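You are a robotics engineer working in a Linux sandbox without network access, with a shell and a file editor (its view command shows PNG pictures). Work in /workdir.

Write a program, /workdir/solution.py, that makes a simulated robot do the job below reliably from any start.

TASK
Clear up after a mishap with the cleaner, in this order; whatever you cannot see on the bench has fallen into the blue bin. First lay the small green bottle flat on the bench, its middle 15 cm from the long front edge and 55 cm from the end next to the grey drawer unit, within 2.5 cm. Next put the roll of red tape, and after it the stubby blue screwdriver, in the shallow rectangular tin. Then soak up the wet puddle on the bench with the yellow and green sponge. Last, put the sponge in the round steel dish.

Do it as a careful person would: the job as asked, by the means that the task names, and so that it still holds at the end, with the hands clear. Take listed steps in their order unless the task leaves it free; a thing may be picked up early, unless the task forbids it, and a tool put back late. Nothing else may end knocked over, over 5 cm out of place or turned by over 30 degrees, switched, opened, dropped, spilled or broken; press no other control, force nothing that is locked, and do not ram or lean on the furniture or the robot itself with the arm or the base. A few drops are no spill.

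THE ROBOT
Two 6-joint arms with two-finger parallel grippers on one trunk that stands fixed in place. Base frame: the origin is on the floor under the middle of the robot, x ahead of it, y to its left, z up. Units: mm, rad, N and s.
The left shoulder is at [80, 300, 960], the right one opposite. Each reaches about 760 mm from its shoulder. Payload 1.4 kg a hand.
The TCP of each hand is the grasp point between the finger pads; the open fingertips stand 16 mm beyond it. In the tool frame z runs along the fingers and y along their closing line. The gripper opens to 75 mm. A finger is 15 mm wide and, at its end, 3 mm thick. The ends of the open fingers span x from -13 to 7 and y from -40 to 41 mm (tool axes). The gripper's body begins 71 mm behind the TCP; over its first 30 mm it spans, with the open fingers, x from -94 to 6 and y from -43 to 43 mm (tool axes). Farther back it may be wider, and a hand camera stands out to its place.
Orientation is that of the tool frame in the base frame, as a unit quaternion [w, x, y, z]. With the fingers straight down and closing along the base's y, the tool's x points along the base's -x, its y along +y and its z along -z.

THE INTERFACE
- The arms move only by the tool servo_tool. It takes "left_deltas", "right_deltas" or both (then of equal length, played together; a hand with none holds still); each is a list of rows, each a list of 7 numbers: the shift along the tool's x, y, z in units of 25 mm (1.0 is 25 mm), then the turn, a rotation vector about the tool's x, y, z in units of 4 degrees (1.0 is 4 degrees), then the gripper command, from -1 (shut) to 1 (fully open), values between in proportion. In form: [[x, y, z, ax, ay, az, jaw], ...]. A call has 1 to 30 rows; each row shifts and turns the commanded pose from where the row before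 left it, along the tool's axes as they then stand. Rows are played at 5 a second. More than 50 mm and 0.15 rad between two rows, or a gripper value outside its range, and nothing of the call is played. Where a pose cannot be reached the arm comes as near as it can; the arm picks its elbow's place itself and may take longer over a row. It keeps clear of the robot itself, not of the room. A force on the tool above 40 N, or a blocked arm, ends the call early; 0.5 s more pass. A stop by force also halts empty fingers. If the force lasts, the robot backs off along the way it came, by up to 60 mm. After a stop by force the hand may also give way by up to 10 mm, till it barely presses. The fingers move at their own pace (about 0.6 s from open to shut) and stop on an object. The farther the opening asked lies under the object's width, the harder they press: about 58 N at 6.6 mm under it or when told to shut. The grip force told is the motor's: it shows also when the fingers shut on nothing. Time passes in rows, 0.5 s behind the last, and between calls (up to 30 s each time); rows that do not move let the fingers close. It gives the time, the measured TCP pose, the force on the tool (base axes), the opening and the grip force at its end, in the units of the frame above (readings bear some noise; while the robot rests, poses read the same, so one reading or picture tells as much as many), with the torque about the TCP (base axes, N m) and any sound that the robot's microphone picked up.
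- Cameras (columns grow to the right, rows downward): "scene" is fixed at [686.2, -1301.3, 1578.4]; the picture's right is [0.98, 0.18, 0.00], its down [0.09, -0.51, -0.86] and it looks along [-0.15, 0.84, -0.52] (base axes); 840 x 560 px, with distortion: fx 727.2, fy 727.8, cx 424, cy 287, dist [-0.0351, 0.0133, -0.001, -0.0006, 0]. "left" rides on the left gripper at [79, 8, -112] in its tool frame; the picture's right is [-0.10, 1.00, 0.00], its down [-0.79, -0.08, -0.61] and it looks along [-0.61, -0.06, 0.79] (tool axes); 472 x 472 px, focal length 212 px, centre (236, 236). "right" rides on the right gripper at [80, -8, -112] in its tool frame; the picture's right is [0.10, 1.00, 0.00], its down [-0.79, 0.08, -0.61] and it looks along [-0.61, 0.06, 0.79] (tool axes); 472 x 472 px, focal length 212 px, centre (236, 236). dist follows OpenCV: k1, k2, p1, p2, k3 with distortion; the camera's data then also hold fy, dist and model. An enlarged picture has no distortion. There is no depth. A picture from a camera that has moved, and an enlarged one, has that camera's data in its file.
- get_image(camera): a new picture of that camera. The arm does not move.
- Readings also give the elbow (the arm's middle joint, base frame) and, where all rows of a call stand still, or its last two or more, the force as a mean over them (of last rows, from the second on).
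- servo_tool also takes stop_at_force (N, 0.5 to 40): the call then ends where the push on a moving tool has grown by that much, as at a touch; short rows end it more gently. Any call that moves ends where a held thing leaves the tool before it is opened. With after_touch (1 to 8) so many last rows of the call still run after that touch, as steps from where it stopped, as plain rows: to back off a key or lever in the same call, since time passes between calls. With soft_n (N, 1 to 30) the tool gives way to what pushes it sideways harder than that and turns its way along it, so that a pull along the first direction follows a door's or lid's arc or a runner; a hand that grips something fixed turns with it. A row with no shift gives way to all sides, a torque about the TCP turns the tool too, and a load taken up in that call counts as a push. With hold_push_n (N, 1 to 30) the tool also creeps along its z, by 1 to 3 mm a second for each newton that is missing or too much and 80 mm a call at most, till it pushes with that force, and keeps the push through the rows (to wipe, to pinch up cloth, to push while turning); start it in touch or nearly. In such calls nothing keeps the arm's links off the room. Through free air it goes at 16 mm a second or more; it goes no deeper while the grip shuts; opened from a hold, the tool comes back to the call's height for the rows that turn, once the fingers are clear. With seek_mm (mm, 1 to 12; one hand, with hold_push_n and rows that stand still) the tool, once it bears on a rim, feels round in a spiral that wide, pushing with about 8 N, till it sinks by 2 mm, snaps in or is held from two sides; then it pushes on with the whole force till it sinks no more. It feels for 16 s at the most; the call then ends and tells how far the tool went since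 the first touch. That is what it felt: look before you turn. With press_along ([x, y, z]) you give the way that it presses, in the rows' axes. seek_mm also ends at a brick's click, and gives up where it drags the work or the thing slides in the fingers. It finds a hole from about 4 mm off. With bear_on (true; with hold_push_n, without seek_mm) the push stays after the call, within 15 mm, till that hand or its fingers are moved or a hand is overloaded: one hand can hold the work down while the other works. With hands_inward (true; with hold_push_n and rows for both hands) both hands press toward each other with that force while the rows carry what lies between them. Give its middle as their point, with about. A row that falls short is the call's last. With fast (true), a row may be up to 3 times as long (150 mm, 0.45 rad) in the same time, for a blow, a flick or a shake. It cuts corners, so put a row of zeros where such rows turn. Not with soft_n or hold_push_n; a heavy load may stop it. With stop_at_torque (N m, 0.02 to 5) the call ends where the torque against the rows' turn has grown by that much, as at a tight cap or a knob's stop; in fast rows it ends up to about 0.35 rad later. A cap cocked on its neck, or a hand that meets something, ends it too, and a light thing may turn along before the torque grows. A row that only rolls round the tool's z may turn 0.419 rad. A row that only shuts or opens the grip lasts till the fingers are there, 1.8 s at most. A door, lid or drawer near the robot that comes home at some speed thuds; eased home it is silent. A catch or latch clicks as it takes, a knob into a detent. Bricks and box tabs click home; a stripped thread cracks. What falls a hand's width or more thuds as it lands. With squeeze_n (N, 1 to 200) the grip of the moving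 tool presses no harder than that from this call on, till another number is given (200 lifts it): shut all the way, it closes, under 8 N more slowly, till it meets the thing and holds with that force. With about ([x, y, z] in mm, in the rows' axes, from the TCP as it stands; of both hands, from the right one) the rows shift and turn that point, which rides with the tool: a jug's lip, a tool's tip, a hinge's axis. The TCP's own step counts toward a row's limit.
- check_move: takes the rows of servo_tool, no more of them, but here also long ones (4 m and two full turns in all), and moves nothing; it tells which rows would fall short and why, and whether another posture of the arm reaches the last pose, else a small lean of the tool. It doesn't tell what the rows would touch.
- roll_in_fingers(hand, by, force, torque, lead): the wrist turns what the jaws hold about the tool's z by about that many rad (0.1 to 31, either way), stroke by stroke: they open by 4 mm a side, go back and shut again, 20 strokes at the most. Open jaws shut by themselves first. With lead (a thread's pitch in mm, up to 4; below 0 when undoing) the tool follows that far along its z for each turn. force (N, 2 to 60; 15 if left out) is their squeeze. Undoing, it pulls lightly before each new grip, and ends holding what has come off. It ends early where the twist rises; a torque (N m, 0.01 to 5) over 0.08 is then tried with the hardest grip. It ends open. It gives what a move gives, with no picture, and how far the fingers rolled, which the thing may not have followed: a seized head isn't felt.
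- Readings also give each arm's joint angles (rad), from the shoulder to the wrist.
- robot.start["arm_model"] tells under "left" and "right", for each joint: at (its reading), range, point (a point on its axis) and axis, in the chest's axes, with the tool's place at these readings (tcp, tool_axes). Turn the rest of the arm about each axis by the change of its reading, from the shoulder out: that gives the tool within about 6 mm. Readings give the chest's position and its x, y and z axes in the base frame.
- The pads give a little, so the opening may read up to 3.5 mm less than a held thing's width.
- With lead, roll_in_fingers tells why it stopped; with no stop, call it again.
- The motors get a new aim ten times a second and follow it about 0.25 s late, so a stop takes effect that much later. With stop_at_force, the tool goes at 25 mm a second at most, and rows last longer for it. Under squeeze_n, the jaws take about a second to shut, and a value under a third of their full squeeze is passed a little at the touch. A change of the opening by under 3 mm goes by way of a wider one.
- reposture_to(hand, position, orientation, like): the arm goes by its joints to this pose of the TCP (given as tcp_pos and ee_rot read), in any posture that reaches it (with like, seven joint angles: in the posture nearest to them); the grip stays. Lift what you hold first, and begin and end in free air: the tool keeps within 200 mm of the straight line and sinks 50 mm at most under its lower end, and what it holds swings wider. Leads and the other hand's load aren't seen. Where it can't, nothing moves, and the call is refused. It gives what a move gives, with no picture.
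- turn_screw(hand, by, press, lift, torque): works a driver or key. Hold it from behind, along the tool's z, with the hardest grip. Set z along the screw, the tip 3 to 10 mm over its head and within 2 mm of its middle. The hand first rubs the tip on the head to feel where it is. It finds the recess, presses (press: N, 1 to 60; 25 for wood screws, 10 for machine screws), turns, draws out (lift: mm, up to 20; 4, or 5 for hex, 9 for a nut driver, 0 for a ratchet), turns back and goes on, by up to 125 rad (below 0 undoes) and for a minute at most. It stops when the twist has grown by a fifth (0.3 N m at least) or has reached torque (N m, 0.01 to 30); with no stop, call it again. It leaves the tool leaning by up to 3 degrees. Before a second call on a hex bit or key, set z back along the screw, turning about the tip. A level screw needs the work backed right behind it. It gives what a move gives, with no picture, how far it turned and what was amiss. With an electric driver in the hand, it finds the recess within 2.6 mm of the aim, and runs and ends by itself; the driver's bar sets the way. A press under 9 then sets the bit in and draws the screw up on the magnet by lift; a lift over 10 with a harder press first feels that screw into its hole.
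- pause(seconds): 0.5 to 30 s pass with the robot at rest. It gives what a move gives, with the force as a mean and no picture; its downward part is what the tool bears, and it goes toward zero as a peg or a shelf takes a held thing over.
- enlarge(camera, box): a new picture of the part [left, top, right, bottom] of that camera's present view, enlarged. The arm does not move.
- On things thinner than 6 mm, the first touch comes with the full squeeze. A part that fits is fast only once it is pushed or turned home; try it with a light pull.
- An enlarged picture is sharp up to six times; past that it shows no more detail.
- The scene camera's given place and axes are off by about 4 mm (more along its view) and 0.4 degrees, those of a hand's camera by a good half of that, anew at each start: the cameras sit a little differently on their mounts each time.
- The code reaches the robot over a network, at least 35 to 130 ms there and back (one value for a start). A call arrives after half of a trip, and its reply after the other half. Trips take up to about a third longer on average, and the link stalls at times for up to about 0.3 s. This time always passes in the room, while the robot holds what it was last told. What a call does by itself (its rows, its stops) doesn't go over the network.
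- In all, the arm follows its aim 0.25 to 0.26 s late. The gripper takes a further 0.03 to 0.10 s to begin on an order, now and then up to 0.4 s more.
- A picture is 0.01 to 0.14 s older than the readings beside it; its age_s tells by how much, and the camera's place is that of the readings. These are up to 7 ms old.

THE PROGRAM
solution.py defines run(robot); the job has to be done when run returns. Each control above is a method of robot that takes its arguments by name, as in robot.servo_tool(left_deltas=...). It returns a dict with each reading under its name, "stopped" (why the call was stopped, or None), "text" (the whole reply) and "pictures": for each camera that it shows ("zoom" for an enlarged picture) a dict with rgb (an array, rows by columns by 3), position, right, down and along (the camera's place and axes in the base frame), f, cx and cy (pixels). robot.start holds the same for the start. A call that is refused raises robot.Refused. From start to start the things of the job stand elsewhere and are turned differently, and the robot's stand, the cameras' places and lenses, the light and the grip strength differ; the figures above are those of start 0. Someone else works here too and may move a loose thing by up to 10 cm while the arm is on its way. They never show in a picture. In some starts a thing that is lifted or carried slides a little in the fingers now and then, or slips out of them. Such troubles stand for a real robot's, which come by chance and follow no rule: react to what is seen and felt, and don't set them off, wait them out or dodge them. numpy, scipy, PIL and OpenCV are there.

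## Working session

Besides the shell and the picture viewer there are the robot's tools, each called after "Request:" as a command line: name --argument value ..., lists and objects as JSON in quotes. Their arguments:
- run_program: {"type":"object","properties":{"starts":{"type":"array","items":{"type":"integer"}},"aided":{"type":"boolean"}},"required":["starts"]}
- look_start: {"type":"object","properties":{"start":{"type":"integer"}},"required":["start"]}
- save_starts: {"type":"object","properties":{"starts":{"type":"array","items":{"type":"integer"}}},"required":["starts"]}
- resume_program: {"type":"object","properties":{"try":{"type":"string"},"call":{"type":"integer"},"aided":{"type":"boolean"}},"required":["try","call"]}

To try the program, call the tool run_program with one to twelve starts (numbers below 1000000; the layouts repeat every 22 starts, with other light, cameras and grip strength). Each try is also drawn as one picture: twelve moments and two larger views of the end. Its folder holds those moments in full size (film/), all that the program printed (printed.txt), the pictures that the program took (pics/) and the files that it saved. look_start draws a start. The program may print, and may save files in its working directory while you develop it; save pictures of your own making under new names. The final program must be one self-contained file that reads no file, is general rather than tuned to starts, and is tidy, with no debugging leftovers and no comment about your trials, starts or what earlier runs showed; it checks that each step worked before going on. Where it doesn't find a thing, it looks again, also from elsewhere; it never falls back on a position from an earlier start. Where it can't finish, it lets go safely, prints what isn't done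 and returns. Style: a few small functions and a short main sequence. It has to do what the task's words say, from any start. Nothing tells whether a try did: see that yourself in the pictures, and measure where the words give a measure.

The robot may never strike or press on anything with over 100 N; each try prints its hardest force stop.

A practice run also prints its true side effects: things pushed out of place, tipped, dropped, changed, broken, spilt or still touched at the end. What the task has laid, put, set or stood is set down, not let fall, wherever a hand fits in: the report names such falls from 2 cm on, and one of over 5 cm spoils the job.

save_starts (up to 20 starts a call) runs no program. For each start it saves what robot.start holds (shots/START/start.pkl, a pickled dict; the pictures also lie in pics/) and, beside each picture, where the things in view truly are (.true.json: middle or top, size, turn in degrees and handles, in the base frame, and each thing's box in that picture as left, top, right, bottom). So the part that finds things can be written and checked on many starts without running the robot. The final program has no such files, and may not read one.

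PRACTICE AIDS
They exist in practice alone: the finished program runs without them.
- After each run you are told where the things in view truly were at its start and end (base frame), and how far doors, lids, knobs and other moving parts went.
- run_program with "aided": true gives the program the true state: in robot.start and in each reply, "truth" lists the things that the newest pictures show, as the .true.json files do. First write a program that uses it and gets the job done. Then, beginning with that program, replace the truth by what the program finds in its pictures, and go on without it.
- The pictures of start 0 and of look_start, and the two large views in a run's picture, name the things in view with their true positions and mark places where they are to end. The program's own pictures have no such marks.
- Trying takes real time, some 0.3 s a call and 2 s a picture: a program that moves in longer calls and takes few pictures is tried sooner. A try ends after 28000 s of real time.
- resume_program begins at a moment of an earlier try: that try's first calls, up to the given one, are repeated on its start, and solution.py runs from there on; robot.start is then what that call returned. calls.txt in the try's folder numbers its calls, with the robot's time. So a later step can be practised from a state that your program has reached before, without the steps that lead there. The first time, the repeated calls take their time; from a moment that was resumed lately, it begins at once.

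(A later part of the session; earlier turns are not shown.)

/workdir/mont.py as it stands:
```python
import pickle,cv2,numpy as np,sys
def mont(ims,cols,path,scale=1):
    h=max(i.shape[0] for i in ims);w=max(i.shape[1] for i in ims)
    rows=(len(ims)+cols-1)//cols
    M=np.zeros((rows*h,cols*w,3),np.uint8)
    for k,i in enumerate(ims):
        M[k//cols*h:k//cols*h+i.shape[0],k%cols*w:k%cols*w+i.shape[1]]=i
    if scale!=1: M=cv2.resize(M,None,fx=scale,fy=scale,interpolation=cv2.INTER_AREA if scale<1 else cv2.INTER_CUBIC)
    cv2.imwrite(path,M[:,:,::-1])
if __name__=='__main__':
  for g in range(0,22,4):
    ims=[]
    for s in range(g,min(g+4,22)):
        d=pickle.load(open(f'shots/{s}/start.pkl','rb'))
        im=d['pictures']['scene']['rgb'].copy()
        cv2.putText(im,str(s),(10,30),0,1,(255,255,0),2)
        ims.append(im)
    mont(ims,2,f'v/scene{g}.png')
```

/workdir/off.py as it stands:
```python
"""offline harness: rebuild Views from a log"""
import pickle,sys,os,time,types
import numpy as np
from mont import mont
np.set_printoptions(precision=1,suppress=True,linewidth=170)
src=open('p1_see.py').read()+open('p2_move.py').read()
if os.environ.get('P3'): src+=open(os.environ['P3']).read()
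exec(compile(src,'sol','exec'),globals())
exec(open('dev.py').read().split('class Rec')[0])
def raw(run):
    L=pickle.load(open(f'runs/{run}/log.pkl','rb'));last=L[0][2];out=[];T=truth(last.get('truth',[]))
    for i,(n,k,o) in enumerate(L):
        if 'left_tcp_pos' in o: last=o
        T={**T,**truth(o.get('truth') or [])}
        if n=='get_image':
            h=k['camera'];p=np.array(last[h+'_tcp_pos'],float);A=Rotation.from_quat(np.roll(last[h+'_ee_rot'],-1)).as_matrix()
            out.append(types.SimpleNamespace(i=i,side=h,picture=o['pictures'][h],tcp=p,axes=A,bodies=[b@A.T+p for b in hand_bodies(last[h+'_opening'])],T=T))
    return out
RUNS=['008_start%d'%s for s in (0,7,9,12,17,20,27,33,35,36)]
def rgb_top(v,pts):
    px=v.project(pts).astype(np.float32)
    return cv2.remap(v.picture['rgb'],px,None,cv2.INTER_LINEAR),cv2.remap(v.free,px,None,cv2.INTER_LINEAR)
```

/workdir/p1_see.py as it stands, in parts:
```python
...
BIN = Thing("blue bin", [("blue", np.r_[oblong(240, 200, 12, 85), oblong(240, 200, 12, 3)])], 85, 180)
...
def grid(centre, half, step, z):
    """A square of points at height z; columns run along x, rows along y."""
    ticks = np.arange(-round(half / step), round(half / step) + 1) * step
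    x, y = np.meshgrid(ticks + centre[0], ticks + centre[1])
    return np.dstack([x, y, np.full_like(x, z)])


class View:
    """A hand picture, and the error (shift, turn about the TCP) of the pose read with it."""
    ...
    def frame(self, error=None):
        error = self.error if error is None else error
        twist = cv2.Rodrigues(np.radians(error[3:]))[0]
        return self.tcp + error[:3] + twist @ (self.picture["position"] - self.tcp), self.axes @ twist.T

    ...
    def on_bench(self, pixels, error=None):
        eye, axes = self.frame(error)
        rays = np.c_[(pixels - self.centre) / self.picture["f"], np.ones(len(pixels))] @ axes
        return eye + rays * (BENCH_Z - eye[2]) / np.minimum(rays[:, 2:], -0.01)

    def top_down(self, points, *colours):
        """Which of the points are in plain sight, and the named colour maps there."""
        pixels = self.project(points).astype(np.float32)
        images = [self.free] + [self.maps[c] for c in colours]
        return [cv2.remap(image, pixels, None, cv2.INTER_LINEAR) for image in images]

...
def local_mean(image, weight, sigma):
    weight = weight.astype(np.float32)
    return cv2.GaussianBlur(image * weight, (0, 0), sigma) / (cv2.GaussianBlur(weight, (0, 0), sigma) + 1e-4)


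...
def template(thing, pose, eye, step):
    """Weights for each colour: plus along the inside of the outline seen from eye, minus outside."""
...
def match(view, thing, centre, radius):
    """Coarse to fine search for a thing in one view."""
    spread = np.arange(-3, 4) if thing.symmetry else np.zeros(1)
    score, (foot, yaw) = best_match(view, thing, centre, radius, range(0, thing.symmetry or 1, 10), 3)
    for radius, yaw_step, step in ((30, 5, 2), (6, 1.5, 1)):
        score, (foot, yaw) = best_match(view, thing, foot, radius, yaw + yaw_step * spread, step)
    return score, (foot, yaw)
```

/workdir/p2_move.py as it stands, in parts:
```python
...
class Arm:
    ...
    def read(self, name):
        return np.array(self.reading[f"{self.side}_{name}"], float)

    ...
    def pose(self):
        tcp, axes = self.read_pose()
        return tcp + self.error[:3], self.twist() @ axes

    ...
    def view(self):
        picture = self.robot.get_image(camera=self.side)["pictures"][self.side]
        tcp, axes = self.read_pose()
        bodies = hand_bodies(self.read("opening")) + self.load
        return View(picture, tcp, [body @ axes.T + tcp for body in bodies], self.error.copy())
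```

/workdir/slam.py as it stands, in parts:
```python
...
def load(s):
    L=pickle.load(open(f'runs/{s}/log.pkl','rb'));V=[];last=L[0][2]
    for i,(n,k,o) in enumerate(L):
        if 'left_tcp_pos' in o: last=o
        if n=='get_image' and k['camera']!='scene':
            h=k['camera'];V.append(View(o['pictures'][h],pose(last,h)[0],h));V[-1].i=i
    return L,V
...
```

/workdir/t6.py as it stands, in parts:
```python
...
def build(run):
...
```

```bash
cd /workdir && cat > t9.py <<'E'
exec(open('t6.py').read().split("if __name__")[0])
for run in [RUNS[0],RUNS[6],RUNS[3],RUNS[9]][int(sys.argv[1])::2]:
    V=build(run);T=V[-1].T;BIN.pose=None;B=T[BIN][0]
    for th in (TIN,SPONGE,DRIVER):
        o=[]
        for v in V[:6]+[V[9],V[12]]:
            sc,(f,yaw)=match(v,th,v.on_bench(np.array([[236,150.]]))[0],300)
            o.append('%.2f'%sc+('*' if np.linalg.norm((f-T[th][0])[:2])<40 else '(%.0f,%.0f)'%tuple((f-B)[:2])))
        print(run[9:],th.name[:4],' '.join(o),'dish',(T[DISH][0]-B)[:2])
E
export OMP_NUM_THREADS=1 OPENBLAS_NUM_THREADS=1; time (python3 t9.py 0 > /tmp/o0 & python3 t9.py 1 > /tmp/o1; wait); cat /tmp/o0 /tmp/o1; python3 - <<'E'
import json,glob
f=glob.glob('/workdir/shots/0/pics/*scene*.true.json')[0]
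T=json.load(open(f)); T=T if isinstance(T,list) else T.get('things',T)
for t in T:
    if any(k in t['name'] for k in('tin','tape','screwdriver','bottle','dish','sponge')): print({k:v for k,v in t.items() if k not in('box','corners')})
E
```

```text
0 tin 0.28(-198,380) 0.44* 0.47* 0.18(135,794) 0.20(-194,294) 0.32(-209,33) 0.22(-189,251) 0.42* dish [ 46. 497.]
0 spon 0.68* 0.44(-43,-59) 0.20(-35,-552) 0.33(167,895) 0.44* 0.36* 0.50* 0.19(419,-254) dish [ 46. 497.]
0 scre 0.24(-118,-3) 0.26* 0.26(-151,-218) 0.27(182,579) 0.27(35,746) 0.32(165,340) 0.20(39,240) 0.39(184,-266) dish [ 46. 497.]
12 tin 0.14(-15,-106) 0.52* 0.47(-199,-401) 0.24(202,622) 0.24(216,665) 0.40(-193,31) 0.16(-185,252) 0.60* dish [-15. 502.]
12 spon 0.71* 0.43(-17,-55) 0.19(7,-542) 0.34(184,891) 0.80* 0.59* 0.83* 0.20(194,-617) dish [-15. 502.]
12 scre 0.38* 0.47* 0.25(-143,-508) 0.26(182,575) 0.28(55,743) 0.33(-217,115) 0.23(-163,156) 0.30(49,-342) dish [-15. 502.]
27 tin 0.19(-16,-105) 0.58* 0.45(-196,-405) 0.18(156,810) 0.19(-187,293) 0.21(-168,34) 0.17(-56,71) 0.54* dish [-28. 518.]
27 spon 0.43(-12,-63) 0.43(-39,-63) 0.16(-25,-34) 0.33(198,906) 0.82* 0.71* 0.38* 0.18(12,-452) dish [-28. 518.]
27 scre 0.44* 0.47* 0.28(15,-289) 0.28(208,812) 0.30(59,756) 0.26(99,279) 0.24(-161,150) 0.32(-38,-370) dish [-28. 518.]
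36 tin 0.17(-195,10) 0.41* 0.42(-212,-417) 0.21(153,804) 0.22(-193,287) 0.32(-205,34) 0.19(-187,64) 0.49* dish [ 16. 562.]
36 spon 0.67* 0.42(-39,-62) 0.16(-18,-30) 0.33(179,906) 0.36* 0.28* 0.58* 0.39(-15,-43) dish [ 16. 562.]
36 scre 0.33* 0.26* 0.26(-149,-214) 0.25(-150,563) 0.30(41,754) 0.24(-148,262) 0.21(-180,144) 0.29(50,77) dish [ 16. 562.]
{'name': 'cleaner bottle', 'centre': [534.0, -229.0, 786.0], 'size': [44.0, 44.0, 113.0], 'yaw': -166.0, 'tilt': 90, 'foot_top_z': [757.0, 815.0]}
{'name': 'insulating tape', 'centre': [591.0, -168.0, 773.0], 'size': [62.0, 62.0, 19.0], 'yaw': -90.0, 'tilt': 0, 'foot_top_z': [764.0, 783.0]}
{'name': 'cleaner tin', 'centre': [603.0, -484.0, 776.0], 'size': [125.0, 92.0, 32.0], 'yaw': -100.0, 'tilt': 0, 'foot_top_z': [760.0, 792.0]}
{'name': 'stubby screwdriver', 'centre': [510.0, -140.0, 780.0], 'size': [95.0, 36.0, 33.0], 'yaw': -90.0, 'tilt': 0, 'foot_top_z': [764.0, 797.0], 'handles': [[510.0, -114.0, 780.0]]}
{'name': 'sponge', 'centre': [658.0, 113.0, 776.0], 'top_z': 792.0}
{'name': 'screw dish', 'centre': [616.0, 317.0, 781.0], 'size': [150.0, 146.0, 42.0], 'yaw': -5.0, 'tilt': 0, 'foot_top_z': [760.0, 802.0]}
{'name': 'bottle cap', 'centre': [521.0, -179.0, 786.0], 'size': [26.0, 26.0, 16.0], 'yaw': -166.0, 'tilt': 90, 'foot_top_z': [769.0, 803.0]}
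real	0m42.354s
user	1m14.769s
sys	0m6.369s
```

```bash
cd /workdir && cat > t10.py <<'E'
exec(open('t6.py').read().split("if __name__")[0])
np.set_printoptions(precision=2)
def chans(view,thing,pose):
    st=template(thing,pose,view.frame()[0],1);pts=grid(pose[0],len(st)//2,1,pose[0][2]+thing.level)
    free,*maps=view.top_down(pts,*dict.fromkeys(c for c,_ in thing.parts if c))
    return np.array([(st[...,k]*free*(2*m-1)).sum()*len(maps) for k,m in enumerate(maps)])
ims=[]
for run in [RUNS[0],RUNS[6],RUNS[3],RUNS[9]][int(sys.argv[1])::2]:
    V=build(run);T=V[-1].T;BIN.pose=None;B=T[BIN][0];BIN.pose=match(V[1],BIN,B,50)[1]
    th=DRIVER;o=[]
    for k in (0,1,2,4,5,12,13,14,15,16):
        v=V[k];sc,(f,yaw)=match(v,th,v.on_bench(np.array([[236,150.]]))[0],250)
        o.append(str(chans(v,th,(f,yaw)))+('*' if np.linalg.norm((f-T[th][0])[:2])<40 else ''))
        if k in(13,15):
            pts=grid(T[th][0]+[0,-20,0],70,.8,780);im,_=rgb_top(v,pts);_,a,b,c=v.top_down(pts,'edge','black','cobalt');ims+=[im,(np.dstack([a,b,c])*255).astype(np.uint8)]
    print(run[9:],' '.join(o))
mont(ims,8,f'v/m{sys.argv[1]}.png',1)
E
export OMP_NUM_THREADS=1 OPENBLAS_NUM_THREADS=1; time (python3 t10.py 0 > /tmp/o0 & python3 t10.py 1 > /tmp/o1; wait); cat /tmp/o0 /tmp/o1; python3 -c "
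import cv2,numpy as np
cv2.imwrite('/workdir/v/m.png',np.vstack([cv2.imread('/workdir/v/m0.png'),cv2.imread('/workdir/v/m1.png')]))"
```

```text
0 [0.5  0.11 0.1 ] [0.27 0.25 0.25]* [0.65 0.02 0.12] [0.6  0.07 0.  ] [0.71 0.02 0.02] [0.33 0.54 0.26] [0.49 0.44 0.57]* [0.41 0.38 0.49]* [0.42 0.37 0.48]* [0.36 0.41 0.47]*
12 [0.19 0.49 0.39]* [0.38 0.5  0.49]* [0.61 0.   0.15] [ 0.48 -0.    0.33] [ 0.55 -0.    0.44] [ 0.59 -0.    0.33] [0.45 0.47 0.59]* [0.43 0.38 0.43]* [0.45 0.36 0.41]* [0.4  0.34 0.41]*
27 [0.25 0.57 0.46]* [0.38 0.52 0.47]* [ 0.64 -0.    0.2 ] [ 0.64 -0.04  0.12] [0.63 0.1  0.06] [0.59 0.   0.38] [0.41 0.57 0.6 ]* [0.43 0.37 0.43]* [0.43 0.34 0.39]* [0.07 0.54 0.31]*
36 [0.41 0.28 0.29]* [0.2  0.36 0.24]* [0.63 0.02 0.13] [0.59 0.01 0.02] [0.71 0.01 0.01] [0.42 0.1  0.31] [0.43 0.49 0.59]* [0.4  0.39 0.42]* [0.39 0.36 0.4 ]* [0.38 0.38 0.4 ]*
real	0m35.933s
user	1m3.302s
sys	0m5.835s
```

View /workdir/v/m.png

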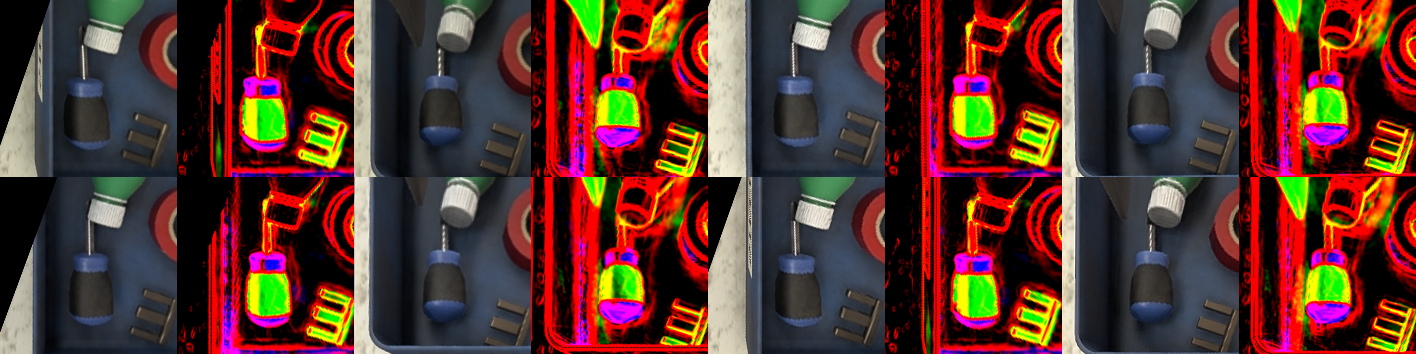

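```bash
cd /workdir && cat > t11.py <<'E'
exec(open('off.py').read())
def wet(v,pts):
    free,bench,cool,light,sheen=v.top_down(pts,'bench','cool','light','sheen')
    ok=cv2.erode((free*bench>.9).astype(np.uint8),np.ones((5,5)))
    c=local_mean(cool,ok,1.5)-local_mean(cool,ok,25);l=local_mean(light,ok,1.5)-local_mean(light,ok,25)
    return ok,c,l
ims=[]
for run in RUNS[:8]:
    R=raw(run);E=pickle.load(open(f'v/errs_{run}.pkl','rb'));B=R[-1].T[BIN][0]
    pts=grid(B+[0,330,0],230,2,760)[:,40:-60]
    V=[View(R[k].picture,R[k].tcp,R[k].bodies,E[k]) for k in (0,3,4,5,9)]
    W=[wet(v,pts) for v in V];n=sum(w[0] for w in W[:4]);c=sum(w[0]*w[1] for w in W[:4])/np.maximum(n,1);l=sum(w[0]*w[2] for w in W[:4])/np.maximum(n,1)
    g=lambda a:np.dstack([np.clip(128+a,0,255).astype(np.uint8)]*3)
    ims+=[rgb_top(V[4],pts)[0],g(c*2500),g(-l*800),g(W[4][0]*W[4][1]*2500),g(-(W[4][0]*W[4][2]*800))]
mont(ims,10,'v/m.png',1.1)
E
export OMP_NUM_THREADS=1 OPENBLAS_NUM_THREADS=1; python3 t11.py
```

```text
(no output)
```

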